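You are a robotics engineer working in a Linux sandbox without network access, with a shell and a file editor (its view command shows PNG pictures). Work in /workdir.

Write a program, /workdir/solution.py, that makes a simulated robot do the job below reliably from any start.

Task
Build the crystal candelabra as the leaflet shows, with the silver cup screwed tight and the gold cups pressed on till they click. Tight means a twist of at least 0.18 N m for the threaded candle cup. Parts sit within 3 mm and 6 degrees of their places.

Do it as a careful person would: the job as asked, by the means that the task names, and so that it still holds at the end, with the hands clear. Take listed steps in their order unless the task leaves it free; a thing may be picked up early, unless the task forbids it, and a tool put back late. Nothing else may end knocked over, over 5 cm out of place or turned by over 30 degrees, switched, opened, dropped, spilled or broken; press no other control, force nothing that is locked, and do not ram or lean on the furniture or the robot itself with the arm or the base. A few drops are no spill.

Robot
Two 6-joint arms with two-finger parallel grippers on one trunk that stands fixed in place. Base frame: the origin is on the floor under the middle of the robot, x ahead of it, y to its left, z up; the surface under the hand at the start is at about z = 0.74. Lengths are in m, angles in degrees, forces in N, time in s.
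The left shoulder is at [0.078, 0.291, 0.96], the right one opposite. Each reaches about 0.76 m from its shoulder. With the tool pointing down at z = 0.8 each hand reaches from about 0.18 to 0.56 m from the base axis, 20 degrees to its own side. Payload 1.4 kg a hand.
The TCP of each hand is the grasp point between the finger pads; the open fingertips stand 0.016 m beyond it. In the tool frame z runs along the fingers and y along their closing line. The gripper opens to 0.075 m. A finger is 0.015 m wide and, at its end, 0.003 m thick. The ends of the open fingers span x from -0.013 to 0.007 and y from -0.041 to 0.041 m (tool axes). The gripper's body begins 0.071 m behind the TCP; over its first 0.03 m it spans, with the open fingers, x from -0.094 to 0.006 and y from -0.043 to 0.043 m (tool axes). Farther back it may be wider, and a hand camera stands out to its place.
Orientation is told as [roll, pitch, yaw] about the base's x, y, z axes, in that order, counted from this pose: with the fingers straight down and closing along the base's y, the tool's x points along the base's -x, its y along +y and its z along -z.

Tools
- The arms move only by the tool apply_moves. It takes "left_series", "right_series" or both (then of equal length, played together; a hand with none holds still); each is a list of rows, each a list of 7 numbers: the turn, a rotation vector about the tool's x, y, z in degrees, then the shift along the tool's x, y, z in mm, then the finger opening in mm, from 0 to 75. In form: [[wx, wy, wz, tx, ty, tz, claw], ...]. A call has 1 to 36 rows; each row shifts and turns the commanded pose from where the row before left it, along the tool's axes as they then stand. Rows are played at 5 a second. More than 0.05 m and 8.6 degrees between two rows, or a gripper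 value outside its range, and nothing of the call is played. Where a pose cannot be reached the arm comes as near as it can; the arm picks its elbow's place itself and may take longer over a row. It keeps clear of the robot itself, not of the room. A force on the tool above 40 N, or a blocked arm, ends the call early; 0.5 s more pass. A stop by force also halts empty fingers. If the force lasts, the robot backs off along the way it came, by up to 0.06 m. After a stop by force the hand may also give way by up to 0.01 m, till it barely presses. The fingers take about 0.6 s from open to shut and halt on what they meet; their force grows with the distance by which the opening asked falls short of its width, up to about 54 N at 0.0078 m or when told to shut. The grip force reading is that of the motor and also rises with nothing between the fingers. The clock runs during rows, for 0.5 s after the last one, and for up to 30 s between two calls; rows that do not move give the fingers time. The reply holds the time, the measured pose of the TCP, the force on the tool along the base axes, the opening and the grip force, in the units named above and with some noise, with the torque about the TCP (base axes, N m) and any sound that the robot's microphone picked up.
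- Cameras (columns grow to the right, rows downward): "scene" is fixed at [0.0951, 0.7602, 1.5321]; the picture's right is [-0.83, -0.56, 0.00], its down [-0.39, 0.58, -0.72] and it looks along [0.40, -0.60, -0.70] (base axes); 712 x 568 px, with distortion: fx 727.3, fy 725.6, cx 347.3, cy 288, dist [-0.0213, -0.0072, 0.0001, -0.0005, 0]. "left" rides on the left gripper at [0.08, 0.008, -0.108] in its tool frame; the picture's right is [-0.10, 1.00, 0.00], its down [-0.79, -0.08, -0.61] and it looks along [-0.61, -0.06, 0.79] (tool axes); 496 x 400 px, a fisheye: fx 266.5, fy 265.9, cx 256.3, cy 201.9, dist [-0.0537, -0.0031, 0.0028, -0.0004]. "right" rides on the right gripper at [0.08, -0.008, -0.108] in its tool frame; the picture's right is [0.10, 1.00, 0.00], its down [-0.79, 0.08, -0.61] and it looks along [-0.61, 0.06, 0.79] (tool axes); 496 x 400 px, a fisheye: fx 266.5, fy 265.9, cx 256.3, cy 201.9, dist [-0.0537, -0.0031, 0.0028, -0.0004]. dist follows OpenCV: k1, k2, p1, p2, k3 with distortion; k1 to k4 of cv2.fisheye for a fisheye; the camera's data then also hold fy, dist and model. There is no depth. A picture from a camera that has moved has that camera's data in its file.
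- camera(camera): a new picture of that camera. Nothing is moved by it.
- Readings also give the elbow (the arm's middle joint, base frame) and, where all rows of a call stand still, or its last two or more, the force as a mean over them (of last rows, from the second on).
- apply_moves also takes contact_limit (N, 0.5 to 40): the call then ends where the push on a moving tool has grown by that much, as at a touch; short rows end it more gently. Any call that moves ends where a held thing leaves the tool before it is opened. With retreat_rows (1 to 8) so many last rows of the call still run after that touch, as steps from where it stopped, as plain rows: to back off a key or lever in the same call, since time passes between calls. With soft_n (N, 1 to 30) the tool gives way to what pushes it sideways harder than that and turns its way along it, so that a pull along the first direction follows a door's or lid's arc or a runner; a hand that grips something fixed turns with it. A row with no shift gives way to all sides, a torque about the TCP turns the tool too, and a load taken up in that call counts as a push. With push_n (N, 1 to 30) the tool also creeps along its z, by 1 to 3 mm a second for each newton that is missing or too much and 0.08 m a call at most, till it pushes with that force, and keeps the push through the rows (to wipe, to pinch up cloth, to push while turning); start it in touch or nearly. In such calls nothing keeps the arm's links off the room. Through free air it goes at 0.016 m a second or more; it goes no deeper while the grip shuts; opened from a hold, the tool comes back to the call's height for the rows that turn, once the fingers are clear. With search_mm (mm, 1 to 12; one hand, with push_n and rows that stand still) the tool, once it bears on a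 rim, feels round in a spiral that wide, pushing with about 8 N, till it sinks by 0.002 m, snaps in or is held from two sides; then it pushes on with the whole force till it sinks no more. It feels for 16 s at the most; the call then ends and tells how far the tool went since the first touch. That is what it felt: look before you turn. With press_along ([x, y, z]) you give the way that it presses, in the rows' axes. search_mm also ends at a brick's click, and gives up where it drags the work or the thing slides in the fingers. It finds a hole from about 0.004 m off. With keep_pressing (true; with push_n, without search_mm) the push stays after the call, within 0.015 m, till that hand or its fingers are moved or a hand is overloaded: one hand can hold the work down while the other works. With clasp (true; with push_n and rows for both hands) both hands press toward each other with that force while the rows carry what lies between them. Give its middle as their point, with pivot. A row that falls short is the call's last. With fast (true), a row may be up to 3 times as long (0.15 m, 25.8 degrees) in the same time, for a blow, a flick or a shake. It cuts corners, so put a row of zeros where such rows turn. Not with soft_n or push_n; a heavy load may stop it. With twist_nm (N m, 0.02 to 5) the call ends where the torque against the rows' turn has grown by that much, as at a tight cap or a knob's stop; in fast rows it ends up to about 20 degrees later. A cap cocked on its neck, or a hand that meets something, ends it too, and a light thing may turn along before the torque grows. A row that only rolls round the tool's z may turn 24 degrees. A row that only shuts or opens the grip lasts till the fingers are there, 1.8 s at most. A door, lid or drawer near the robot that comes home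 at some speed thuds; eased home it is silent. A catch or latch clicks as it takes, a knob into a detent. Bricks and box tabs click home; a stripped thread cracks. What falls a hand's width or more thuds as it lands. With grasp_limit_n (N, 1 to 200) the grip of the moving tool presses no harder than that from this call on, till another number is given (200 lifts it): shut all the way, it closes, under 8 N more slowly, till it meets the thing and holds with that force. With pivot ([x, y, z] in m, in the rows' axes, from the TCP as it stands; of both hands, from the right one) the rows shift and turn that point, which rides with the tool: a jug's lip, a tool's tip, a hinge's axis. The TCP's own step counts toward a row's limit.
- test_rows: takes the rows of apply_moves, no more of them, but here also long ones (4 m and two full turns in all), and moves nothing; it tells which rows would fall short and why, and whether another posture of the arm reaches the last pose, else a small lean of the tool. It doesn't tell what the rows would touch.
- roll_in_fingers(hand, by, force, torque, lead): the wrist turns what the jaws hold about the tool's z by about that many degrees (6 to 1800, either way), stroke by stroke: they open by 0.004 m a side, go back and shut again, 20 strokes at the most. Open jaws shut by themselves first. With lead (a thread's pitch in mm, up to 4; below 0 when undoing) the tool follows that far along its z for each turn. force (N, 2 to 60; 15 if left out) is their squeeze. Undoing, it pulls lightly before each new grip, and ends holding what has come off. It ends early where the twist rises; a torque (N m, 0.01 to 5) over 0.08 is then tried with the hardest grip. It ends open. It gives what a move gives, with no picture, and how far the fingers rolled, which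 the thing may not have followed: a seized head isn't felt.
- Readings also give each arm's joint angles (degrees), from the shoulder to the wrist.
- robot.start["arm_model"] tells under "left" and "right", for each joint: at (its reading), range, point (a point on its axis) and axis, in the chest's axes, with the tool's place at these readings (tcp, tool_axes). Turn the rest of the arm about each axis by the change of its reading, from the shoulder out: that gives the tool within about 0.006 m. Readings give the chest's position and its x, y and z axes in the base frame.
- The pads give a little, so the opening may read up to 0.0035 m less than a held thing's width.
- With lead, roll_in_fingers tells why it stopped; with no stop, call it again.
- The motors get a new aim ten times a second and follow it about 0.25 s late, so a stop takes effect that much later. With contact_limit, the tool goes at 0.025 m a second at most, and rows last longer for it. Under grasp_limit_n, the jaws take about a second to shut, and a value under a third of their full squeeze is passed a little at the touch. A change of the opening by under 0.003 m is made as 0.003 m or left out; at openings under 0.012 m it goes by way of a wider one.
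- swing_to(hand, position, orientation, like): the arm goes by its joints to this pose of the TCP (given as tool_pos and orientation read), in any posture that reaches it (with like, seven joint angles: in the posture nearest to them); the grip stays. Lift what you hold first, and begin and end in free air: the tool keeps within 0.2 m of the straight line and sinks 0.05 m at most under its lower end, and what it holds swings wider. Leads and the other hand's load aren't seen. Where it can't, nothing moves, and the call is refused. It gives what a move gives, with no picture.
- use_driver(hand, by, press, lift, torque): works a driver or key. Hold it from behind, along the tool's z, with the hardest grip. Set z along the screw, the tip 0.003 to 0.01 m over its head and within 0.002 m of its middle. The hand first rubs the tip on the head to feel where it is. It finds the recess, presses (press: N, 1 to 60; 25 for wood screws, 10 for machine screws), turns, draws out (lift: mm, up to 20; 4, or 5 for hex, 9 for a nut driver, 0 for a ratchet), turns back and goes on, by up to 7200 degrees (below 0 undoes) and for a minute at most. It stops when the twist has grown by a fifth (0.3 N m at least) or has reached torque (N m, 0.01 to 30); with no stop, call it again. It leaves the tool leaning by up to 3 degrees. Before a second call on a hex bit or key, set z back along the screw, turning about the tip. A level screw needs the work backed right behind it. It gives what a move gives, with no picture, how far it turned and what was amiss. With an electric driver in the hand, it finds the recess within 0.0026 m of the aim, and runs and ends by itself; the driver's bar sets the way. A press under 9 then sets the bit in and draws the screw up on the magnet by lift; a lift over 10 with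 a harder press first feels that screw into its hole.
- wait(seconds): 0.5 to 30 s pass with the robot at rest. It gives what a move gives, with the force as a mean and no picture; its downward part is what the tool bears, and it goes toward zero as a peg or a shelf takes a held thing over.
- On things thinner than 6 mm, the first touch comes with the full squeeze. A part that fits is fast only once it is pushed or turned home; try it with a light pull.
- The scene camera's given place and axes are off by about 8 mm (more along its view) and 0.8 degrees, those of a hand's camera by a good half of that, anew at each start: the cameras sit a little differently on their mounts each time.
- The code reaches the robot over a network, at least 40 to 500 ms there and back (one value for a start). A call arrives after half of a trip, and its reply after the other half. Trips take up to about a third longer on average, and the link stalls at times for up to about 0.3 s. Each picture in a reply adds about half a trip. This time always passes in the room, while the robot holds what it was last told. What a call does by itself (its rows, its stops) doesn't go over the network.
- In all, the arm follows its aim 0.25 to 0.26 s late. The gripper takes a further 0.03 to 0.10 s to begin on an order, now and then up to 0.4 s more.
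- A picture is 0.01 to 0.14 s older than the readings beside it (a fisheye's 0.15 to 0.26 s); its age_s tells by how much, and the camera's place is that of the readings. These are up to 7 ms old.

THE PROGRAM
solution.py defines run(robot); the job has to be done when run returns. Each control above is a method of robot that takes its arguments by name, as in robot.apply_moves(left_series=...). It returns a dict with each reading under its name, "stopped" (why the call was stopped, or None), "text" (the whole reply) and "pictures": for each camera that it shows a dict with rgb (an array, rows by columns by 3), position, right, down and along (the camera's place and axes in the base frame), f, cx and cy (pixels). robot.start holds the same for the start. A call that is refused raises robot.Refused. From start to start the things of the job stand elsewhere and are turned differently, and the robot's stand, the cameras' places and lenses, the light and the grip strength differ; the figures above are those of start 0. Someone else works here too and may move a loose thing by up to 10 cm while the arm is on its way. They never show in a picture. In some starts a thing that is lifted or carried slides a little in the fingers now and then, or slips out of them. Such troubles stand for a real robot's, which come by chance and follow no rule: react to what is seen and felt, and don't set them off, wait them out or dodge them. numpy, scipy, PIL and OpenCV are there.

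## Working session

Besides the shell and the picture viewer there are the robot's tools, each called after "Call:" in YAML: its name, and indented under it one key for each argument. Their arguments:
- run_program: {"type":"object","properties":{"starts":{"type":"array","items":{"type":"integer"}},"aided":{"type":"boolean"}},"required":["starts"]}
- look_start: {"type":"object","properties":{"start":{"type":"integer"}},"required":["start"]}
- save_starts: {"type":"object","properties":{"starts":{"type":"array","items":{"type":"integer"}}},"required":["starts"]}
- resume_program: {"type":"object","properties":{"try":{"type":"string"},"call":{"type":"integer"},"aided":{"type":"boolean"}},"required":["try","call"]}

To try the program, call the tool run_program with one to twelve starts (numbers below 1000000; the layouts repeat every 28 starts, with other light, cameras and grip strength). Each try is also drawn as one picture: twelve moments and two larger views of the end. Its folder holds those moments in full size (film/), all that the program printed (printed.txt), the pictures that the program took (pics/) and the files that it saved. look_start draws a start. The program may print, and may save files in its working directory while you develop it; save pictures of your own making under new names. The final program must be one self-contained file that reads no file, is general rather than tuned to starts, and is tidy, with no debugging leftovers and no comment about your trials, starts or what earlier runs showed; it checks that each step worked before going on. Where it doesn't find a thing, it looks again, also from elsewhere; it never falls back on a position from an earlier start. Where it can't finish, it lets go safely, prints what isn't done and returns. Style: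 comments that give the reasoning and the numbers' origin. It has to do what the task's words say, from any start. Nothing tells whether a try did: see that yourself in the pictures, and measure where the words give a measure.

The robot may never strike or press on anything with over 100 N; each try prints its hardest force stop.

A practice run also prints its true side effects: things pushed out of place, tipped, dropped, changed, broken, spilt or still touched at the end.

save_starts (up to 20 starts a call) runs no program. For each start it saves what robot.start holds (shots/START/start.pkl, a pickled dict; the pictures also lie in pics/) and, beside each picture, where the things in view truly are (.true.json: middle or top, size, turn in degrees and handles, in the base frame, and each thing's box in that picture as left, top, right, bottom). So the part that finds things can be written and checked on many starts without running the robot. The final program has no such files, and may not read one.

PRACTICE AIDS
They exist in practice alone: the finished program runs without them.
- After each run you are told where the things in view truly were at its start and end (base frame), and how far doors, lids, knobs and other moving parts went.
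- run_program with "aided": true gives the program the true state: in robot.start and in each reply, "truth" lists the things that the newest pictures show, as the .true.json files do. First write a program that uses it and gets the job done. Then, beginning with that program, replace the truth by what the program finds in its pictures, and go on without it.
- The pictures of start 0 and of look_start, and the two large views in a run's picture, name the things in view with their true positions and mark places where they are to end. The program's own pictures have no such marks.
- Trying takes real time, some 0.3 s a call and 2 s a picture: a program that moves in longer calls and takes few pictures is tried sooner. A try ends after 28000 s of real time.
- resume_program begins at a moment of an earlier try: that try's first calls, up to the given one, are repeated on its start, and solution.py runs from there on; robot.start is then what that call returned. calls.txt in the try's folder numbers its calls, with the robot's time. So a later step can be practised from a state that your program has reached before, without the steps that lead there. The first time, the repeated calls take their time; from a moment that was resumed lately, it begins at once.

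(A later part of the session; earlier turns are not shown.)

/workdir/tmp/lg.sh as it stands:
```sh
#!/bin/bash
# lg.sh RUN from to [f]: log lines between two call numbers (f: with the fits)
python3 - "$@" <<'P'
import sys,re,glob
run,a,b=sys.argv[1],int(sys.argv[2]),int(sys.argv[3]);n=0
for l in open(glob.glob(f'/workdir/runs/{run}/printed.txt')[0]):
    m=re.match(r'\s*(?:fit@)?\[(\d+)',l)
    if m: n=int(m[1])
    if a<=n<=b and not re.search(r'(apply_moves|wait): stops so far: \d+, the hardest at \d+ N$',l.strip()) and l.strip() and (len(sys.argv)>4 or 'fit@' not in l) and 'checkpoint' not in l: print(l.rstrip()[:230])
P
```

View /workdir/tmp/a.png

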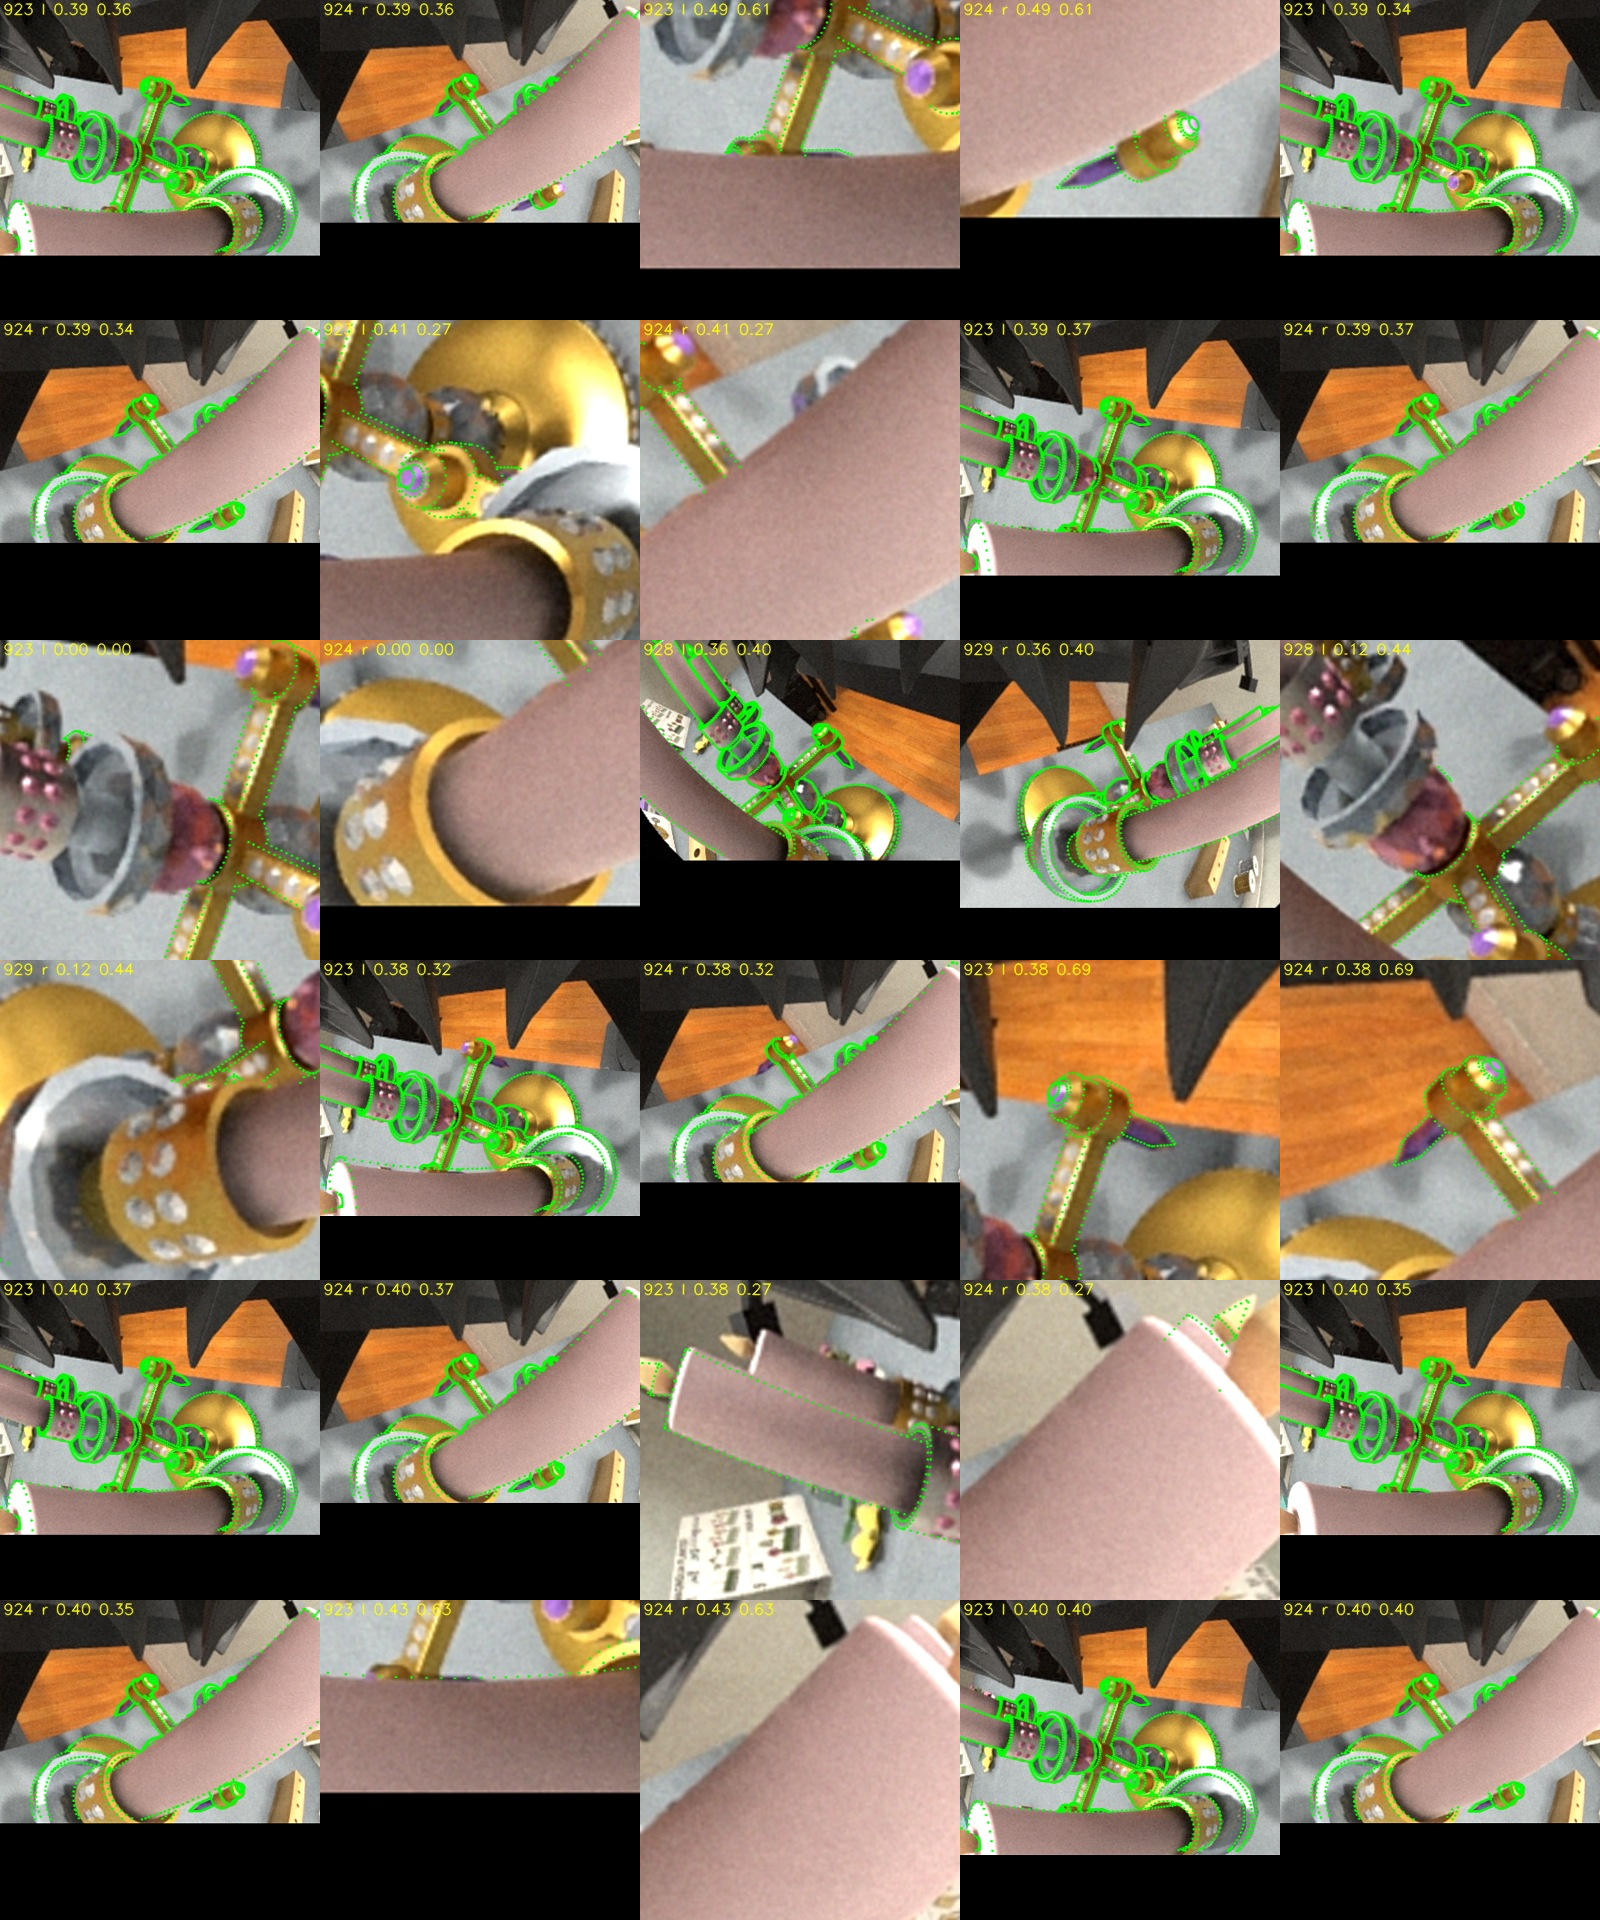

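```bash
cd /workdir; cat src/32_parts.py | head -50; grep -n "def hidden" -A22 src/*.py; cat tmp/dbg.py; ls runs/053_start38/dbg | grep "92[0-9]"
```

```text
# The kit's parts, each upright as in the leaflet with its lowest point at the origin. The sections
# (mm) are fitted to close-up pictures of the parts, good to about 0.3 mm.

def bead(radius, height):
    """A faceted ball with flat ends and a bore."""
    end, belt = (0.52 * radius, 0), (0.87 * radius, 0.2 * height)
    half = [(4.4, 0), end, belt]
    return Lathe(half + [(radius, height / 2)] + [(r, height - z) for r, z in half[::-1]])


def cup(stem, bore):
    """A candle cup on a stem of this length."""
    return Lathe([(bore, 0), (9, 0), (9, stem), (14.5, stem + 5), (14.5, stem + 27), (12.5, stem + 27),
                  (11, stem + 22), (11, stem + 5), (0, stem + 5), (0, stem + 2), (3.8, stem + 2), (3.8, 1.5)])


ROD_TOP = 170
FOOT = Shape("foot", [Lathe([(0, 0), (66, 0), (66, 9.5), (61.5, 12.7), (20, 19.3), (14, 26), (0, 26)]),
                      Lathe([(0, 20), (3.6, 20), (3.6, ROD_TOP - 1.7), (2.4, ROD_TOP), (0, ROD_TOP)])], 4)
LARGE_BALL = Shape("large ball", [bead(21, 34)])
SMALL_BALL = Shape("small ball", [bead(18, 30)])
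RING = Shape("spacer ring", [Lathe([(5.7, 0), (10.5, 0), (14, 2.2), (14, 11.8), (10.5, 14), (5.7, 14), (4.4, 12),
                                    (4.4, 2)])])
DISH = Shape("drip dish", [Lathe([(5.5, 0), (24.5, 0), (27, 3), (27, 12), (23.5, 12), (23.5, 4), (5.5, 4)])])
DROP = Shape("drop", [Lathe([(0, 0), (4.2, 13), (4, 47), (8, 47), (8, 57), (5, 60), (3.5, 60), (2.5, 62.5),
                             (0, 62.5)])], 2)
GOLD_CUP = Shape("gold cup", [cup(8, 5.3)])
SILVER_CUP = Shape("silver cup", [cup(14, 4.4)])
CANDLE = Shape("candle", [Lathe([(0, 0), (10.2, 0), (10.2, 89), (1.5, 89), (4, 95), (0, 106)])])
# The cross arm has a post with a peg at either end, and four eyes for the drops.
POST = [(0, 0), (12.8, 0), (12.8, 10), (7.3, 15), (7.3, 19), (12, 25), (12, 28), (3.9, 28), (3.9, 39.5), (2.3, 42),
        (0, 42)]
POSTS = np.array([(120, 0, 0), (-120, 0, 0)])
EYES = np.array([(60, 0, 0), (-60, 0, 0), (0, 60, 0), (0, -60, 0)])
CROSS_ARM = Shape("cross arm", [
    Lathe([(5.6, 0), (14, 0), (14, 16), (5.6, 16), (4.4, 14), (4.4, 2)]), *[Lathe(POST, at) for at in POSTS],
    *[Lathe([(6.2, 0), (10.5, 0), (10.5, 10), (6.2, 10)], at) for at in EYES],
    *[Convex.box((s * a, s * b), (-5.3, 5.3), (0, 10)) for s in (1, -1) for a, b in ((11, 53), (67, 110))],
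    *[Convex.box((-5.3, 5.3), (s * 11, s * 53), (0, 10)) for s in (1, -1)]])
# The two wooden blocks that belong to the kit's packing: an empty one, and the one that the candles stand in.
EMPTY_BLOCK = Shape("empty block", [Convex.box((-100, 100), (-22, 22), (0, 56))], 5)
CANDLE_BLOCK = Shape("candle block", [Convex.box((-95, 95), (-27, 27), (0, 26))], 5)
CANDLE_HOLES = np.array([(-62, 0, 5), (0, 0, 5), (62, 0, 5)])

# Weight (N) and the height of its middle (mm), from the arm's lag with the part in hand.
WEIGHTS = {FOOT: (13.5, 9), LARGE_BALL: (0.8, 17), SMALL_BALL: (0.5, 15), RING: (0.4, 7), DISH: (0.3, 4),
           DROP: (0.2, 47), GOLD_CUP: (0.5, 16), SILVER_CUP: (0.5, 20), CANDLE: (0.25, 42), CROSS_ARM: (3.0, 8)}

# The gripper in the tool frame (mm), carved from pictures that each hand took of the other. A finger
src/30_shapes.py:165:def hidden(points, eye, bodies):
src/30_shapes.py-166-    """Which points a body or the table hides from the eye (by marching along each line of sight)."""
src/30_shapes.py-167-    way, far = unit(eye - points), norm(eye - points)
src/30_shapes.py-168-    blocked = points[:, 2] < TABLE - 2 * MM
src/30_shapes.py-169-    for body in bodies:
src/30_shapes.py-170-        along = ((body.middle - points) * way).sum(1)
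src/30_shapes.py-171-        half = np.sqrt(np.maximum(body.shape.radius**2 - norm(body.middle - points) ** 2 + along**2, 0))
src/30_shapes.py-172-        gone, end = np.maximum(along - half, 0), np.minimum(along + half, far - 15 * MM)
src/30_shapes.py-173-        live = np.nonzero(~blocked & (gone < end))[0]
src/30_shapes.py-174-        start, heading = body.pose.local(points), way @ body.pose.R
src/30_shapes.py-175-        while len(live):
src/30_shapes.py-176-            gap = body.shape.distance(start[live] + heading[live] * gone[live, None])
src/30_shapes.py-177-            blocked[live[gap < 0]] = True
src/30_shapes.py-178-            gone[live] += np.maximum(gap, 1 * MM + 0.02 * gone[live])
src/30_shapes.py-179-            live = live[(gap >= 0) & (gone[live] < end[live])]
src/30_shapes.py-180-    return blocked
src/30_shapes.py-181-
import sys,glob,cv2,os
from sheet import sheet
run=glob.glob(f'/workdir/runs/{sys.argv[1]}*')[0];a,b=(int(sys.argv[2]),int(sys.argv[3])) if len(sys.argv)>3 else (0,9999)
F=[f for f in sorted(glob.glob(run+'/dbg/*.jpg'),key=lambda f:int(f[:-4].split('_')[-1])) if a<=int(os.path.basename(f)[:4])<=b]
print(len(F));sheet([cv2.imread(f)[:,:,::-1] for f in F[:30]],min(len(F),5),'/workdir/tmp/a.png')
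0923_624.jpg
0923_626.jpg
0923_628.jpg
0923_630.jpg
0923_632.jpg
0923_634.jpg
0923_640.jpg
0923_642.jpg
0923_644.jpg
0923_646.jpg
0923_648.jpg
0923_650.jpg
0923_652.jpg
0923_654.jpg
0924_625.jpg
0924_627.jpg
0924_629.jpg
0924_631.jpg
0924_633.jpg
0924_635.jpg
0924_641.jpg
0924_643.jpg
0924_645.jpg
0924_647.jpg
0924_649.jpg
0924_651.jpg
0924_653.jpg
0924_655.jpg
0928_636.jpg
0928_638.jpg
0929_637.jpg
0929_639.jpg
```

```bash
cd /workdir; tmp/lg.sh 053_start47 0 600 | grep -v "lower\|line_up\|lined\|entered" | cut -c1-170
```

```text
[0] LOOKROUND []
[117] regain foot [ 0.41 -0.06  0.82] [0. 0. 1.] 0.71
[117] regain candle block [ 0.37 -0.33  0.75] [0. 0. 1.] 0.72
[117] regain empty block [0.49 0.21 0.76] [0. 0. 1.] 0.74
[117] regain cross arm [0.24 0.07 0.76] [0. 0. 1.] 0.54
[117] regain drip dish [ 0.26 -0.34  0.75] [0. 0. 1.] 0.55
[117] regain drip dish [ 0.25 -0.46  0.74] [0. 0. 1.] 0.54
[117] regain drip dish [ 0.28 -0.13  0.75] [0. 0. 1.] 0.53
[117] regain spacer ring [ 0.37 -0.19  0.75] [0. 0. 1.] 0.49
[117] regain small ball [0.41 0.41 0.76] [0. 0. 1.] 0.45
[117] regain large ball [0.39 0.18 0.76] [0. 0. 1.] 0.37
[117] regain gold cup [ 0.42 -0.17  0.75] [-1.    0.07  0.  ] 0.41
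[117] regain gold cup [ 0.48 -0.3   0.75] [ 0.83 -0.56  0.  ] 0.36
[117] regain drop [0.4  0.1  0.75] [-0.06 -0.99  0.1 ] 0.32
[117] regain silver cup [ 0.52 -0.2   0.76] [ 0.76 -0.65  0.  ] 0.29
[117] regain drop [0.32 0.3  0.75] [-0.97 -0.22  0.1 ] 0.28
[117] regain large ball [0.63 0.24 0.76] [0. 0. 1.] 0.28
[117] regain drop [0.49 0.34 0.75] [-0.91  0.41  0.1 ] 0.25
[117] regain drop [0.53 0.16 0.75] [ 0.28 -0.96  0.1 ] 0.25
##### 0 foot
found foot0.61 cand0.83 cand0.69 cand0.64 cand0.61 empt0.58 cros0.51 drip0.56 drip0.53 drip0.53 spac0.50 smal0.45 larg0.37 gold0.41 gold0.36 drop0.32 silv0.30 drop0.28 la
[117] TAKE cross arm at [0.24 0.07] right cost 0.5 pitch 0 z8 spot [1.  9.5] lean 0 lift 0.0
[126] closed True 11.4 lag [-0.28 -0.62 -1.86]
[127] SETDOWN cross arm
[132] set down [ 0.54 -0.39  0.79]
[132] LOOKNEAR [ 0.52 -0.42  0.76] ['cross arm']
[141] regain cross arm [ 0.52 -0.42  0.76] [0. 0. 1.] 0.57
[141] still lost []
[141] TAKE drop at [0.4 0.1] left cost 0.5 pitch 84 z52 spot [1.  9.5] lean 1 lift 0.0
[150] closed True 14.9 lag [-1.01 -0.6  -0.4 ]
[151] SETDOWN drop
[156] set down [0.32 0.43 0.79]
[156] LOOKNEAR [0.3  0.42 0.75] ['drop']
[166] regain drop [0.3  0.42 0.75] [0.92 0.37 0.1 ] 0.29
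[166] still lost []
[166] TAKE foot at [ 0.42 -0.06] right cost 0.0 pitch 36 z138 spot [-2.  1.] lean 36 lift 0.0
[175] closed True 7.4 lag [-0.42  0.41 -1.73]
[178] SETDOWN foot
[184] set down [0.34 0.03 0.89]
##### 1 large ball
[186] TAKE large ball at [0.39 0.18] left cost 0.2 pitch 30 z17 spot [0. 6.] lean 30 lift 0.0
[197] closed True 40.3 lag [-0.86  0.57  0.03]
[224] locate large ball 0.43 [0.25 0.07 0.99] 0.8
##### 2 spacer ring
[224] TAKE spacer ring at [ 0.37 -0.19] left cost 0.7 pitch 30 z8 spot [ 3.  11.5] lean 30 lift 0.0
[234] closed True 26.1 lag [-0.49 -0.83 -0.51]
[260] locate spacer ring 0.51 [-0.06  0.28  0.99] 0.5
##### 3 large ball
[260] TAKE large ball at [0.63 0.24] left cost 0.3 pitch 36 z17 spot [0. 6.] lean 36 lift 0.0
[269] closed True 39.8 lag [-0.35  0.38 -1.49]
[294] locate large ball 0.26 [ 0.18 -0.1   0.59] 0.1
##### 4 cross arm
[294] TAKE cross arm at [ 0.52 -0.42] right cost 1.0 pitch 30 z8 spot [ 3.  11.5] lean 30 lift 0.0
[303] closed True 11.0 lag [ 0.09 -0.27  0.01]
[344] locate cross arm 0.43 [-0.28 -1.01 -0.14] 0.1
##### 5 drop
[344] TAKE drop at [0.3  0.42] left cost 1.4 pitch 72 z52 spot [1.  9.5] lean 13 lift 0.0
[355] closed True 14.7 lag [-0.24 -0.76 -1.05]
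   [379] displaced left [3.29 0.64 0.32]
   [380] displaced right [-3.34 -0.53  0.16]
[380] locate drop 0.46 [ 0.8  -0.85 -0.18] 0.3
##### 6 drop
[380] TAKE drop at [0.49 0.34] left cost 2.0 pitch -36 z52 spot [ 3.  11.5] lean 48 lift 0.0
[390] closed True 14.7 lag [-0.01 -0.1  -1.31]
[413] locate drop 0.52 [-0.78 -0.03 -0.26] 1.3
##### 7 drop
[413] TAKE drop at [0.32 0.3 ] left cost 0.7 pitch -84 z27 spot [ 3.  11.5] lean 0 lift 0.0
[423] closed True 7.7 lag [-0.38 -0.43 -0.39]
[426] HANDOVER
[435] closed True 14.9 lag [-0.08 -1.06 -2.63]
[462] locate drop 0.37 [-0.25 -0.32 -0.55] 0.3
##### 8 drop
[462] TAKE drop at [0.53 0.16] left cost 6.0 pitch None z40 spot [ 4.17 13.14] lean 37 lift 10.1
[480] closed False 0.0 lag [-2.88  2.55 -5.3 ]
Trouble: the fingers shut to 0.0 mm on the drop.
[480] RECOVER True
[484] LOOKNEAR [0.53 0.16 0.75] ['drop']
[493] regain drop [0.52 0.15 0.75] [ 0.34 -0.94  0.1 ] 0.29
[493] still lost []
[493] TAKE drop at [0.52 0.15] left cost 6.5 pitch None z40 spot [ 4.37 13.37] lean 36 lift 10.0
[509] closed False 1.0 lag [-0.56  1.59 -3.25]
Trouble: the fingers shut to 1.0 mm on the drop.
[509] RECOVER True
[513] LOOKNEAR [0.52 0.15 0.75] ['drop']
[522] regain drop [0.52 0.14 0.75] [ 0.09 -0.99  0.1 ] 0.32
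[522] still lost []
Trouble: no hand can get hold of the drop.
[522] RECOVER 1
Trouble: no hand can get hold of the drop.
[524] RECOVER False
Trouble: no hand can get hold of the drop.
[526] RECOVER 1
Trouble: no hand can get hold of the drop.
[528] RECOVER False
Trouble: no hand can get hold of the drop.
[530] RECOVER 1
Trouble: no hand can get hold of the drop.
[532] RECOVER False
Trouble: no hand can get hold of the drop.
[534] RECOVER 1
Trouble: no hand can get hold of the drop.
Giving up: too many tries have failed.
Not done: 1 x drop, 1 x small ball, 3 x drip dish, 1 x silver cup, 2 x gold cup, 3 x candle
END steps 8 calls 539 t 1132.5 cpu 741
@480/s8 the fingers shut to 0.0 mm on the drop.
@509/s8 the fingers shut to 1.0 mm on the drop.
@522/s8 no hand can get hold of the drop.
@524/s8 no hand can get hold of the drop.
@526/s8 no hand can get hold of the drop.
@528/s8 no hand can get hold of the drop.
@530/s8 no hand can get hold of the drop.
@532/s8 no hand can get hold of the drop.
@534/s8 no hand can get hold of the drop.
@536/s8 no hand can get hold of the drop.
@536/s8 Giving up: too many tries have failed.
```

```bash
cd /workdir; cat src/55_grips.py; cat src/64_handle.py
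```

```text
# ======================================================================================
# Choosing grips. Costs are in no unit: up to about 1 is comfortable, 3 is just possible.
# ======================================================================================

SPINS = np.arange(36) * 10 * DEG
# Spots on the pad (x, z in the tool frame, mm) that may bear on a part, and what each costs: the
# nearer to the fingertips, the less pad there is round it.
PAD_SPOTS = (((-2, 1), 0.0), ((0, 6), 0.1), ((1, 9.5), 0.3), ((3, 11.5), 0.6), ((3, 13), 1.2))
# Where each part can be gripped: place (mm), width there (mm), heading of the fingers' plane, and
# whether the part can be put into its seat that way.
HOLDS = {
    FOOT: [((0, 0, 138), 7, 0, True)],
    LARGE_BALL: [((0, 0, 17), 41, 0, True)],
    SMALL_BALL: [((0, 0, 15), 35, 0, True)],
    RING: [((0, 0, 8), 27.5, 0, True)],
    DISH: [((0, 0, 8.5), 53.6, 0, True)],
    CANDLE: [((0, 0, 66), 20.4, 0, True), ((0, 0, 42), 20.4, 0, True)],
    DROP: [((0, 0, 52.5), 16, 0, True), ((0, 0, 27), 8.4, 0, False)],
    GOLD_CUP: [((0, 0, 25), 29, 0, True), ((0, 0, 4), 18, 0, False)],
    SILVER_CUP: [((0, 0, 31), 29, 0, True), ((0, 0, 7), 18, 0, False)],
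    CROSS_ARM: [((0, -32, 8), 11, 90, True), ((0, -32, 8), 11, -90, True),
                ((-32, 0, 8), 11, 0, False), ((-32, 0, 8), 11, 180, False)]}
# Where a part can be pinched just to move it about: from and to which height (mm), its width there (mm),
# and how far from square to its axis the fingers may close (degrees).
PINCHES = {DROP: [(52, 53, 16, 35), (18, 40, 8.4, 50), (27, 36, 8.4, 80)], LARGE_BALL: [(16, 22, 41, 40)],
           SMALL_BALL: [(14, 19, 35, 40)], RING: [(6, 9, 27.5, 15)], DISH: [(7, 9, 53.6, 8)],
           CANDLE: [(30, 75, 20.4, 25)], GOLD_CUP: [(18, 30, 29, 40)], SILVER_CUP: [(24, 36, 29, 40)]}
FLOOR = 1.2 * MM  # how near to the table the open fingertips may be planned

# A way to hold a part: the tool's pose in the part's frame, the place that is gripped and its width, the spot of
# the pads that bears on it, and a cost. The pitch is 0 with the fingers pointing down the part's axis and grows
# as they lean forward. `seats` tells whether the part can be seated that way, `square` whether it is no mere pinch.
Grip = collections.namedtuple("Grip", "tool place width spot cost pitch seats square")
Grip.__hash__, Grip.__eq__ = object.__hash__, object.__eq__
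# A grip at one place: the tool's pose there, the offset from which the hand comes, how far the fingers are
# open, and how much higher than that pose it has to begin for the open fingers to clear the table.
Reach = collections.namedtuple("Reach", "cost arm part grip tool way opening lift")


def square_grip(hold, pitch, spot, cost):
    """The grip on one of a part's holds with this pitch (degrees) and spot of the pads (mm)."""
    place, width, heading, seats = hold
    R, place, spot = attitude(heading * DEG, pitch * DEG), np.array(place) * MM, np.array([spot[0], 0, spot[1]]) * MM
    return Grip(Pose(R, place - R @ spot), place, width * MM, spot, cost, pitch, seats, True)


@functools.cache
def grips_of(shape):
    """The grips in which the fingers close on the intended place and the part stays off the palm."""
    def fits(grip):
        gaps = [body.distance(shape.dots).min() for body in gripper("left", grip.tool, grip.width + 2 * MM)]
        return min(gaps[:2]) > 0 and min(gaps[2:]) > 4 * MM

    grips = (square_grip(hold, pitch, *spot)
             for hold in HOLDS[shape] for pitch in range(-180, 180, 6) for spot in PAD_SPOTS)
    return list(filter(fits, grips))


def strain(arm, q, spare=0.0):
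    """A cost for postures near the end of an arm's range; inf when out of reach, or with less than this to spare."""
    slack = arm.model.slack(q) - spare
    return np.where(slack > 2 * DEG, np.maximum(1 - slack / (14 * DEG), 0) ** 2 * 1.5, np.inf)


def crowding(clear, least=1.5 * MM):
    """A cost for passing close to things."""
    return np.where(clear > least, np.maximum(1 - clear / (9 * MM), 0) ** 2 * 2, np.inf)


def finger_height(tools, opening):
    return np.minimum(*[height(finger) for finger in gripper("left", tools, opening)[:2]])


def confinement(arm, tool, opening, obstacles):
    """A cost for a tool pose in a pocket, such as under the cross arm, by the narrows on the best way out."""
    if arm.clearance(arm.joints(tool)[None], obstacles, opening, within=20 * MM, table=False)[0] > 18 * MM:
        return 0.0
    q = arm.joints(tool.shifted(ways_out(tool)[:, None] * np.array([15, 30, 45, 60, 85, 110])[:, None] * MM))
    ok, clear = arm.model.slack(q) > 1 * DEG, np.zeros(q.shape[:2])
    clear[ok] = arm.clearance(q[ok], obstacles, opening, within=20 * MM, table=False)
    return min(2 * crowding(np.minimum.accumulate(clear, 1)[clear > 18 * MM].max(initial=0) - 4 * MM), 4)


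def ranked(arm, tools, cost, opening, obstacles, kind=None, band=0.0, putting=False):
    """Add to the costs of tool poses what it takes an arm to get there and away.

    Gives (cost, index, offset to come from) for the best pose of each kind, as far as it is within `band`
    of the best of all, cheapest first. Checking for room is slow, so it is done for promising poses only.
    """
    q, kind = arm.joints(tools), np.zeros(len(cost), int) if kind is None else kind
    # The wrist should be turned no further than need be, above all where the work is fine.
    # There it also has to be able to right a part that sits a few degrees off in the fingers.
    cost = cost + strain(arm, q, 2 * DEG * putting) + (0.4 if putting else 0.15) * np.nan_to_num(q[:, 4:] ** 2).sum(1)
    cost += 3 * np.exp(-(cdist(np.nan_to_num(q) * JOINT_LEVERS, arm.shunned * JOINT_LEVERS) / 0.1) ** 2).sum(1)
    todo, best, found = np.nonzero(np.isfinite(cost))[0], np.full(kind.max(initial=0) + 1, np.inf), {}
    over = [height(body) for body in gripper(arm.hand, tools[todo], opening[todo])]
    cost[todo] += crowding(over[2]) + crowding(over[3] - 2 * MM)
    cost[todo[np.minimum(*over[:2]) < 0.99 * FLOOR]] = np.inf
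    todo, batch = todo[np.argsort(cost[todo])], 60
    while len(todo := todo[cost[todo] < np.minimum(best[kind[todo]], best.min() + band)]):
        some, todo, batch = todo[:batch], todo[batch:], min(2 * batch, 1000)
        cost[some] += crowding(arm.clearance(q[some], obstacles, opening[some], within=9 * MM, table=False))
        some = some[cost[some] < np.minimum(best[kind[some]], best.min() + band)]
        back = -tools.axis[some, None]
        up = np.broadcast_to(UP, back.shape)
        ways = 30 * MM * up if putting else 40 * MM * unit(np.concatenate([up + back, up, back], 1))
        path = arm.joints(tools[some, None, None].shifted(ways[:, :, None] * np.array([0.25, 0.6, 1])[:, None]))
        trip = strain(arm, path)
        ok = np.isfinite(trip)
        gaps = np.broadcast_to(opening[some, None, None], ok.shape)[ok]
        trip[ok] += crowding(arm.clearance(path[ok], obstacles, gaps, within=9 * MM, table=False))
        trip = trip.max(2) + 0.05 * np.arange(ways.shape[1])
        totals, ways = cost[some] + 0.5 * trip.min(1), ways[np.arange(len(some)), trip.argmin(1)]
        for i in np.argsort(totals):
            k, total = some[i], totals[i]
            if not putting and total < min(best[kind[k]], best.min() + band):
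                total += confinement(arm, tools[k].shifted(ways[i]), opening[k], obstacles)
            if total < best[kind[k]]:
                best[kind[k]], found[kind[k]] = total, (total, k, ways[i])
    return sorted(entry for entry in found.values() if entry[0] <= best.min() + band)


def spins_for(part, grips):
    """The turns about a part's own axis at which each grip is worth trying (turns x grips)."""
    if abs(part.pose.axis[2]) > 0.98:
        return SPINS[::18, None] if part.shape is CROSS_ARM else SPINS[:, None]
    # On a part that lies, the fingers close level at just two turns.
    up, across = part.pose.R[2], np.array([grip.tool.R[:, 1] for grip in grips])
    middle = math.atan2(up[1], up[0]) - np.arctan2(across[:, 1], across[:, 0])
    return np.array([middle + (side * 90 + bank) * DEG for side in (1, -1) for bank in (0, -10, 10, -20, 20)])


def reaches(arm, part, costs, obstacles, band=0.0, putting=False):
    """How an arm can grip a part where it is or is to be put, cheapest first; `costs` has the grips to try."""
    grips = list(costs)
    if not grips:
        return []
    spins, kind = (a.ravel() for a in np.broadcast_arrays(spins_for(part, grips), np.arange(len(grips))))
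    tools = part.pose @ spun(spins) @ Pose.stack([grip.tool for grip in grips])[kind]
    cost = np.array(list(costs.values()))[kind] + 3 * np.abs(tools.R[:, 2, 1])  # the fingers should close level
    opening = np.minimum(np.array([grip.width for grip in grips])[kind] + (10 if putting else 15) * MM, WIDE_OPEN)
    return [Reach(total, arm, part, grips[kind[k]], tools[k], way, opening[k], 0.0)
            for total, k, way in ranked(arm, tools, cost, opening, obstacles, kind, band, putting)]


def pinch(arm, part, obstacles, random):
    """The best of many random pinches, for a part that lies too far or too near to something for a square grip.

    The fingers may close aslant to the part, which then turns between them, and on a slope; the lower
    fingertip then sweeps the table while the hand comes down.
    """
    rows, best, chosen = np.array(PINCHES[part.shape], float), None, None
    ahead = math.atan2(*(part.middle - arm.model.base.p)[1::-1])
    for round_ in range(18):
        if round_ % 3 and chosen is not None:  # two rounds in three stay near the best so far
            scatter = random.normal(0, 0.03, (10000, 8)) * random.uniform(0.2, 1.5, (10000, 1))
            numbers = (chosen + scatter).clip(0, 0.999)
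        elif best and (best.cost < 3.5 or round_ > 9):
            break
        else:
            numbers = random.random((200000, 8))
        row, along, heading, lean, roll, inward, across, spare = numbers.T
        low, high, width, most = (rows[(row * len(rows)).astype(int)] * [MM, MM, MM, DEG]).T
        heading = (heading - 0.5) * 240 * DEG
        R = attitude(ahead + heading, lean * 68 * DEG, heading + (roll - 0.5) * 280 * DEG)
        slant, slope = np.abs(np.arcsin(R[:, :, 1] @ part.pose.axis)), np.abs(np.arcsin(R[:, 2, 1]))
        # The spot lies 2 to 12 mm in from the pad's end, and the pad widens from 9 mm there at 45 degrees.
        inward, spare = (2 + 10 * inward**2) * MM, (7 + 11 * spare) * MM
        across = 2 * MM + across * (4 * MM + inward)
        depth = np.minimum.reduce([inward, across, (9 * MM + inward - across) * 0.7])
        spot, place = np.c_[7 * MM - across, 0 * across, 16 * MM - inward], UP * (low + (high - low) * along)[:, None]
        tools = Pose(R, part.pose @ place - apply(R, spot))
        live = np.nonzero((slant < most) & (slope < 40 * DEG) & np.isfinite(arm.joints(tools)).all(1))[0]
        live = live[finger_height(tools[live], width[live] - 1 * MM) > 0.5 * MM]
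        # A slender part that lies aslant between the pads, which are some 12 mm wide there, needs more room.
        opening = (width + spare + 12 * MM * np.sin(slant)) / np.cos(slant) if part.shape is DROP else width + spare
        opening = np.minimum(opening[live], WIDE_OPEN)
        lift = np.maximum(FLOOR - finger_height(tools[live], opening), 0)
        # The very end of the pads squeezes a stout part out more easily than a slender one.
        shallow = np.where(width > 10 * MM, 4.5, 3) * MM / depth
        cost = ((slant / (45 * DEG)) ** 2 + (slope / (30 * DEG)) ** 2 + shallow**2 + (8 * MM / spare) ** 2)[live]
        cost += (lift / (9 * MM)) ** 2
        cost[cost > (best.cost if best else np.inf)] = np.inf
        for total, i, way in ranked(arm, tools[live].shifted(UP * lift[:, None]), cost, opening, obstacles):
            if not best or total < best.cost:
                k = live[i]
                grip = Grip(part.pose.inv() @ tools[k], place[k], width[k], spot[k], cost[i], None, False, False)
                best, chosen = Reach(total, arm, part, grip, tools[k], way, opening[i], lift[i]), numbers[k]
        if not best and len(live):
            # Far out, the hand has to lean to reach the part, but not so much that its camera meets the table.
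            camera = height(Body(CAMERA[arm.hand], tools[live]))
            chosen = numbers[live[np.argmax(np.minimum(camera / MM, arm.model.slack(arm.joints(tools[live])) / DEG))]]
    return best


def cheapest(options):
    """The option whose first entry, its cost, is least; None if there is none."""
    return min(filter(None, options), key=lambda option: option[0], default=None)


# ======================================================================================
# Taking parts, passing them from hand to hand and setting them down
# ======================================================================================

SQUEEZE = {FOOT: 60, CROSS_ARM: 60}  # N; 20 holds any of the light parts
SPARE = 12 * MM  # by how much the fingers open to let a part go: 6 mm a side clears it in spite of the arm's errors
RUN_UP = 32 * MM  # from how far the second hand comes onto a part: twice what the fingertips stand beyond the TCP
# Places on the mat where a part may be set down.
SPARE_SPOTS = grid(np.arange(0.28, 0.58, 0.02), np.arange(-0.56, 0.57, 0.02), [0.0]).reshape(-1, 3)


def meetings(giver, tool, width, puts, least):
    """Ways for the other hand to take over a part that is held at `tool` (in the part's frame): cost, grip, tool pose.

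    The fingers of the two hands stay at least this far apart.
    """
    hand, found = Obstacles([body.dots() for body in gripper(giver.hand, tool, width + 2 * MM)]), []
    for put in puts:
        tools = spun(SPINS[::18] if put.part.shape is CROSS_ARM else SPINS) @ put.grip.tool
        clear = np.full(len(tools.p), 9 * MM)
        for back in np.array([0, 0.25, 0.55, 1]) * RUN_UP:
            bodies = gripper(giver.other.hand, tools.shifted(-tools.axis * back), put.grip.width + SPARE)
            for body, margin in zip(bodies, np.array([0, 0, 10, 10]) * MM):
                if len(live := np.nonzero(clear > least)[0]):
                    gaps = hand.gap(Body(body.shape, body.pose[live]), 9 * MM + margin) - margin
                    clear[live] = np.minimum(clear[live], gaps)
        costs = put.cost + 1.5 * crowding(clear, least)
        found += [(cost, put.grip, tools[k]) for k, cost in enumerate(costs) if np.isfinite(cost)]
    return sorted(found, key=lambda meeting: meeting[0])


class Handler(Surveyor):
    """Moves parts about."""

    def __init__(self, robot):
        super().__init__(robot)
        self.ghost = []  # the candelabra as it is going to stand

    def take(self, reach):
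        """Pick a part up, looking on the way whether it is still there and where just."""
        arm, part, planned = reach.arm, reach.part, reach.part.pose
        gripped, self.attempt = reach.tool @ reach.grip.spot, (arm, arm.joints(reach.tool))

        def tool(offset):
            return reach.tool.shifted(part.pose @ planned.local(gripped) - gripped + UP * reach.lift + offset)

        # The first look is from higher up, where the hand would not meet a thing that has been moved.
        arm.claw, lookout = reach.opening, reach.way + UP * 60 * MM
        roomy = arm.has_room(arm.joints(tool(lookout)), self.obstacles(), 8 * MM)
        for offset in [lookout] * bool(roomy) + [reach.way]:
            self.travel(arm, arm.joints(tool(offset)))
            pictures = [self.picture(arm)]
            if self.mind_tall(pictures):
                raise Surprise("something tall has been moved")
            if self.confirm(part, pictures) is False:
                self.miss(part.host or part)
                raise Surprise(f"the {part} is no longer where it was")
        if norm(part.middle - planned @ part.shape.middle) > 7 * MM or norm(part.pose.minus(planned)[:3]) > 9 * DEG:
            raise Surprise(f"the {part} does not lie quite as was thought")
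        arm.approach(tool(0), reach.way)
        # On a slope the hand comes down while the fingers close, so that the lower one skims the table.
        for share in np.linspace(0, 1, 1 + math.ceil(reach.lift / (1.5 * MM)))[1:]:
            # Under 12 mm the gripper would first open wider.
            arm.claw = max(reach.opening + (reach.grip.width - reach.opening) * share, 12.5 * MM)
            arm.glide(tool(-UP * reach.lift * share))
        part.home = part.pose, part.host
        if not self.close_on(arm, part, reach.grip):
            self.lose(part)
            # A pinch that fails has at least turned the part, so the same posture may do next time.
            failure = Trouble if reach.grip.square else Surprise
            raise failure(f"the fingers shut to {arm.gap / MM:.1f} mm on the {part}")
        part.host = None
        up = arm.tool.shifted(UP * 30 * MM)
        arm.glide(up if arm.model.slack(arm.joints(up)) > 0 else arm.tool.shifted(reach.way), load=arm.weight())

    def close_on(self, arm, part, grip):
        """Shut the fingers; True if they hold the part as was meant."""
        arm.set_claw(0, grasp_limit_n=SQUEEZE.get(part.shape, 20))
        # The opening reads up to 3.5 mm less than the part's width; in a pinch any part of it will do.
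        if not (-4 * MM < arm.gap - grip.width < 2.5 * MM if grip.square else arm.gap > 4 * MM):
            return False
        held = arm.tool.inv() @ part.pose
        if arm.gap < grip.width + 10 * MM:
            # The pads square the part up and centre it.
            y, place = np.eye(3)[1], held @ grip.place
            across = held.R @ grip.tool.R[:, 1] if part.shape is CROSS_ARM else unit(y - held.axis * held.axis[1])
            if part.shape is CROSS_ARM:
                place = min([held @ (grip.place * [s, s, 1]) for s in (1, -1)], key=norm)
            held = held.turned(swing(across * np.sign(across[1]), y), place).shifted(-y * place[1])
        arm.held, arm.in_hand, arm.grip, arm.width = part, held, grip, arm.gap
        self.check_hands()
        return True

    def held_guess(self, arm, loose=1.0):
        """The part in the fingers can slide between the pads and swivel about the closing line."""
        sizes = np.r_[1 * DEG, 2 * DEG * loose, 1 * DEG, 1.5 * MM * loose, 0.7 * MM, 1.5 * MM * loose]
        return Guess([arm.held], np.kron(np.eye(2), arm.tool.R) * sizes, arm.tool @ arm.grip.spot)

    def see_held(self, arm, pictures):
        """Find how the part sits in the fingers; if it does not show where it should, it may have slid far."""
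        part, others, both = arm.held, self.others(arm.held), len(pictures) > 1
        # The hand's own camera (the first picture) tells little about how far off the part is. So the other
        # one counts double, and is tried at several distances.
        sight, pictures = unit(part.middle - (arm.tool @ arm.model.mount).p), pictures + pictures[1:]

        def attempt(farther, loose, count):
            part.pose = (arm.tool @ arm.in_hand).shifted(sight * farther * MM)
            search(self.held_guess(arm, loose), pictures, others, count)
            guess = self.held_guess(arm)
            fit([guess], pictures, others, play=2 if both else 0.3)
            return (guess.score - 0.13 - 0.015 * loose) * guess.seen, guess.score, part.pose

        finds = [attempt(farther, 1.5, 800) for farther in (0, 4, -4, 8)] if both else [attempt(0, 1, 600)]
        if max(score for _, score, _ in finds) < (0.4 if both else 0.25):
            finds.append(attempt(0, 4, 4000))
        _, _, part.pose = max(finds, key=lambda find: find[0])
        arm.in_hand = arm.tool.inv() @ part.pose

    def let_go(self, arm):
        """Let what is under the part take its weight, and open the fingers."""
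        if norm(arm.load[:3]) > 1:
            arm.glide(arm.tool, load=arm.weight(0))
        arm.held = None
        arm.set_claw(min(arm.gap + SPARE, WIDE_OPEN))

    def back_off(self, arm, far=35 * MM):
        """Draw the open hand out along whichever line leaves most room."""
        tool, obstacles = arm.tool, self.obstacles(arm)
        ways = ways_out(tool) * far
        q = arm.joints(tool.shifted(ways[:, None] * np.array([0.2, 0.45, 0.7, 1])[:, None]))
        reach, room = (arm.model.slack(q) > 0).all(1), np.full(len(ways), -1.0)
        clear = arm.clearance(q[reach].reshape(-1, 6), obstacles).reshape(-1, 4)
        room[reach] = np.log(np.maximum(clear / (0.1 * MM), 1)).sum(1)  # the narrowest places count most
        arm.glide(tool.shifted(ways[np.argmax(room)]), load=NO_LOAD)

    def meeting_place(self, giver, puts):
        """How the other hand can best take over: the giver's posture, the new grip, and its pose on the part."""
        taker, part, random, count = giver.other, giver.held, self.random, 40000
        options = meetings(giver, giver.in_hand.inv(), giver.gap, puts, 2.2 * MM)[:60]
        if not options:
            raise Trouble(f"no room for a second hand on the {part}")
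        # Try the part in many places and attitudes in front of the chest; low ones are better, should it fall.
        costs, grips, on_part = zip(*options)
        which = random.integers(len(options), size=count)
        place = random.uniform([0.3, -0.25, 0.84], [0.52, 0.25, 1.08], (count, 3))
        heading, (lean, bank) = random.normal(-SIDE[taker.hand] * 50, 40, count), random.uniform(0, 120, (2, count))
        tools = Pose(attitude(heading * DEG, lean * DEG, (2 * bank - 120) * DEG), place)
        takes, nears = taker.joints(tools), taker.joints(tools.shifted(-tools.axis * RUN_UP))
        gives = giver.joints(tools @ Pose.stack(on_part)[which].inv() @ giver.in_hand.inv())
        cost = (np.array(costs)[which] + 2 * strain(taker, takes) + 2 * strain(taker, nears) + strain(giver, gives)
                + 4 * place[:, 2] + 0.1 * np.nan_to_num(takes[:, 4:] ** 2 + gives[:, 4:] ** 2).sum(1)
                + 0.5 * np.nan_to_num(norm((gives - giver.q) * JOINT_LEVERS)))
        for built in self.parts:  # nor should it fall on the work
            cost += 0.2 * built.built * (norm(place[:, :2] - built.middle[:2]) < 0.09)
        obstacles, order = self.obstacles(), np.argsort(cost)[:min(800, np.isfinite(cost).sum())]
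        clear = np.minimum(taker.clearance(nears[order], obstacles),
                           giver.clearance(gives[order], obstacles, cargo=giver.cargo))
        for k in order[clear > 25 * MM]:
            links = Obstacles([body.dots() for body in giver.bodies(gives[k])[4:]])
            if taker.clearance(np.array([takes[k], nears[k]]), links).min() > 20 * MM:
                return gives[k], grips[which[k]], on_part[which[k]]
        raise Trouble(f"no place to hand the {part} over")

    def hand_over(self, giver, puts):
        """Pass the held part to the other hand, which takes it with the grip of one of `puts`."""
        taker, part = giver.other, giver.held
        posture, grip, local = self.meeting_place(giver, puts)
        self.travel(giver, posture)
        taker.claw, tool = grip.width + SPARE, part.pose @ local
        self.travel(taker, taker.joints(tool.shifted(-tool.axis * RUN_UP)))
        self.see_held(giver, [self.picture(giver), self.picture(taker)])
        tool = part.pose @ local
        taker.approach(tool, -tool.axis * RUN_UP)
        if not self.close_on(taker, part, grip):
            raise Trouble(f"the second hand shut to {taker.gap / MM:.1f} mm on the {part}")
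        giver.held = None
        giver.set_claw(giver.gap + 10 * MM)
        self.back_off(giver)
        taker.glide(taker.tool, load=taker.weight())
        self.see_held(taker, [self.picture(taker), self.picture(giver)])

    def carry(self, arm, tool):
        """Bring the held part to a pose just over the table: on a straight line and low if there is room."""
        obstacles = self.obstacles()
        for lift in np.array([0, 35, 60]) * MM:
            corners = [arm.tool, arm.tool.shifted(UP * lift), tool.shifted(UP * (lift + 25 * MM))]
            q = np.concatenate([arm.line(a, b) for a, b in zip(corners, corners[1:])])
            if arm.has_room(q[len(q) // 10:], obstacles, 8 * MM) and arm.has_room(q, obstacles, 1.5 * MM):
                self.make_way(arm, q)
                for corner in corners[1 + (not lift):]:
                    arm.glide(corner, 20 * MM)
                break
        else:
            self.travel(arm, arm.joints(tool.shifted(UP * 30 * MM)))
        try:
            arm.come_to(tool, 6 * MM, 1.5 * MM, 3)
        except Blocked:  # a part that sits awry in the fingers touches down early
            if norm(tool.p - arm.tool.p) > 20 * MM:
                raise
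            arm.relax()

    def spot_costs(self, arm):
        """How well suited each spare spot is for the held part: in the open, in easy reach, not far to go."""
        bodies = self.others(arm.held) + self.ghost
        dots = thin_out(np.concatenate([self.clutter] + [body.dots() for body in bodies]), 12 * MM)
        # A leaning hand needs the more room beside a thing the taller that is.
        room = (cdist(SPARE_SPOTS[:, :2], dots[:, :2]) - np.minimum(0.6 * (dots[:, 2] - TABLE), 60 * MM)).min(1)
        room -= min(arm.held.shape.radius, 40 * MM)
        return (4 * np.maximum(1 - room / (50 * MM), 0) ** 2 + ((from_shoulder(SPARE_SPOTS) - 0.38) / 0.12) ** 2
                + 2 * norm((SPARE_SPOTS - arm.held.middle)[:, :2]))

    def set_down(self, arm, rests=None, site=None, askew=0):
        """Put the held part on the table, at a site or a spare spot, resting in one of the given ways or as it can."""
        part, random, count = arm.held, self.random, 20000
        if rests is None:
            tilts = [tilt + askew for tilt in RESTS[part.shape] if tilt in (0, *LAID_OUT[part.shape])]
            rests = [resting(part.shape, tilt * DEG, 0) @ spun(spin)
                     for tilt in tilts for spin in (SPINS if tilt else [0])]
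        spots, cost = (SPARE_SPOTS, self.spot_costs(arm)) if site is None else (site[None] * [1, 1, 0], np.zeros(1))
        which = random.choice(np.argsort(cost)[:150], count)
        poses = Pose(about(2, random.uniform(0, 2 * math.pi, count)), spots[which])
        poses = poses @ Pose.stack(rests)[random.integers(len(rests), size=count)]
        tools, opening = poses @ arm.in_hand.inv(), np.full(count, min(arm.gap + SPARE, WIDE_OPEN))
        lift = np.maximum(FLOOR - finger_height(tools, opening), 0.5 * MM)
        trip = np.nan_to_num(norm((arm.joints(tools) - arm.q) * JOINT_LEVERS))
        cost = cost[which] + (lift / (4 * MM)) ** 2 + 0.5 * trip  # by `lift` it would have to fall
        obstacles, tools = self.obstacles(), tools.shifted(UP * lift[:, None])
        if site is None:
            some = np.argsort(cost + strain(arm, arm.joints(tools)))[:1500]
            cost[np.setdiff1d(np.arange(count), some)] = np.inf
            gaps = self.obstacles(more=self.ghost).gap(Body(part.shape, poses[some]), 20 * MM)
            cost[some] += crowding(gaps - 11 * MM)
        best = ranked(arm, tools, cost, opening, obstacles, putting=True)
        if not best and site is None and askew < 60:  # it sits awry in the fingers, so just an edge is to touch
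            return self.set_down(arm, askew=askew + 20)
        if not best:
            raise Trouble(f"no room to set the {part} down")
        _, k, _ = best[0]
        self.attempt = arm, arm.joints(tools[k])
        self.carry(arm, tools[k])
        self.let_go(arm)
        part.pose = poses[k].shifted((part.middle - poses[k] @ part.shape.middle) * [1, 1, 0])
        self.back_off(arm)
        if site is None:  # it may roll
            part.home = part.pose, None
            self.lose(part)

    def easiest(self, part, obstacles):
        """The cheapest square grip of either hand on a part, if there is one."""
        costs = {grip: grip.cost for grip in grips_of(part.shape)}
        return cheapest(reach for arm in self.arms.values() for reach in reaches(arm, part, costs, obstacles))

    def fetch(self, part):
        """Move a part that lies awkwardly, or in the way, to a spare spot; False if no hand can get hold of it."""
        obstacles = self.obstacles()
        reach = self.easiest(part, obstacles)
        if part.shape in PINCHES and (not reach or reach.cost > 2.5):
            near = min(self.arms.values(), key=lambda arm: norm(arm.model.base.p - part.middle))
            reach = cheapest([reach, pinch(near, part, obstacles, self.random)])
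        if not reach:
            return False
        self.take(reach)
        # It is put down just as it lay, so it does not matter how exactly it sits in the fingers.
        lay = part.pose.shifted(np.r_[-part.middle[:2], (reach.tool.p - reach.arm.tool.p)[2]])
        self.set_down(reach.arm, None if part.home[1] else [lay])
        self.restock([part.middle])
        return True
```

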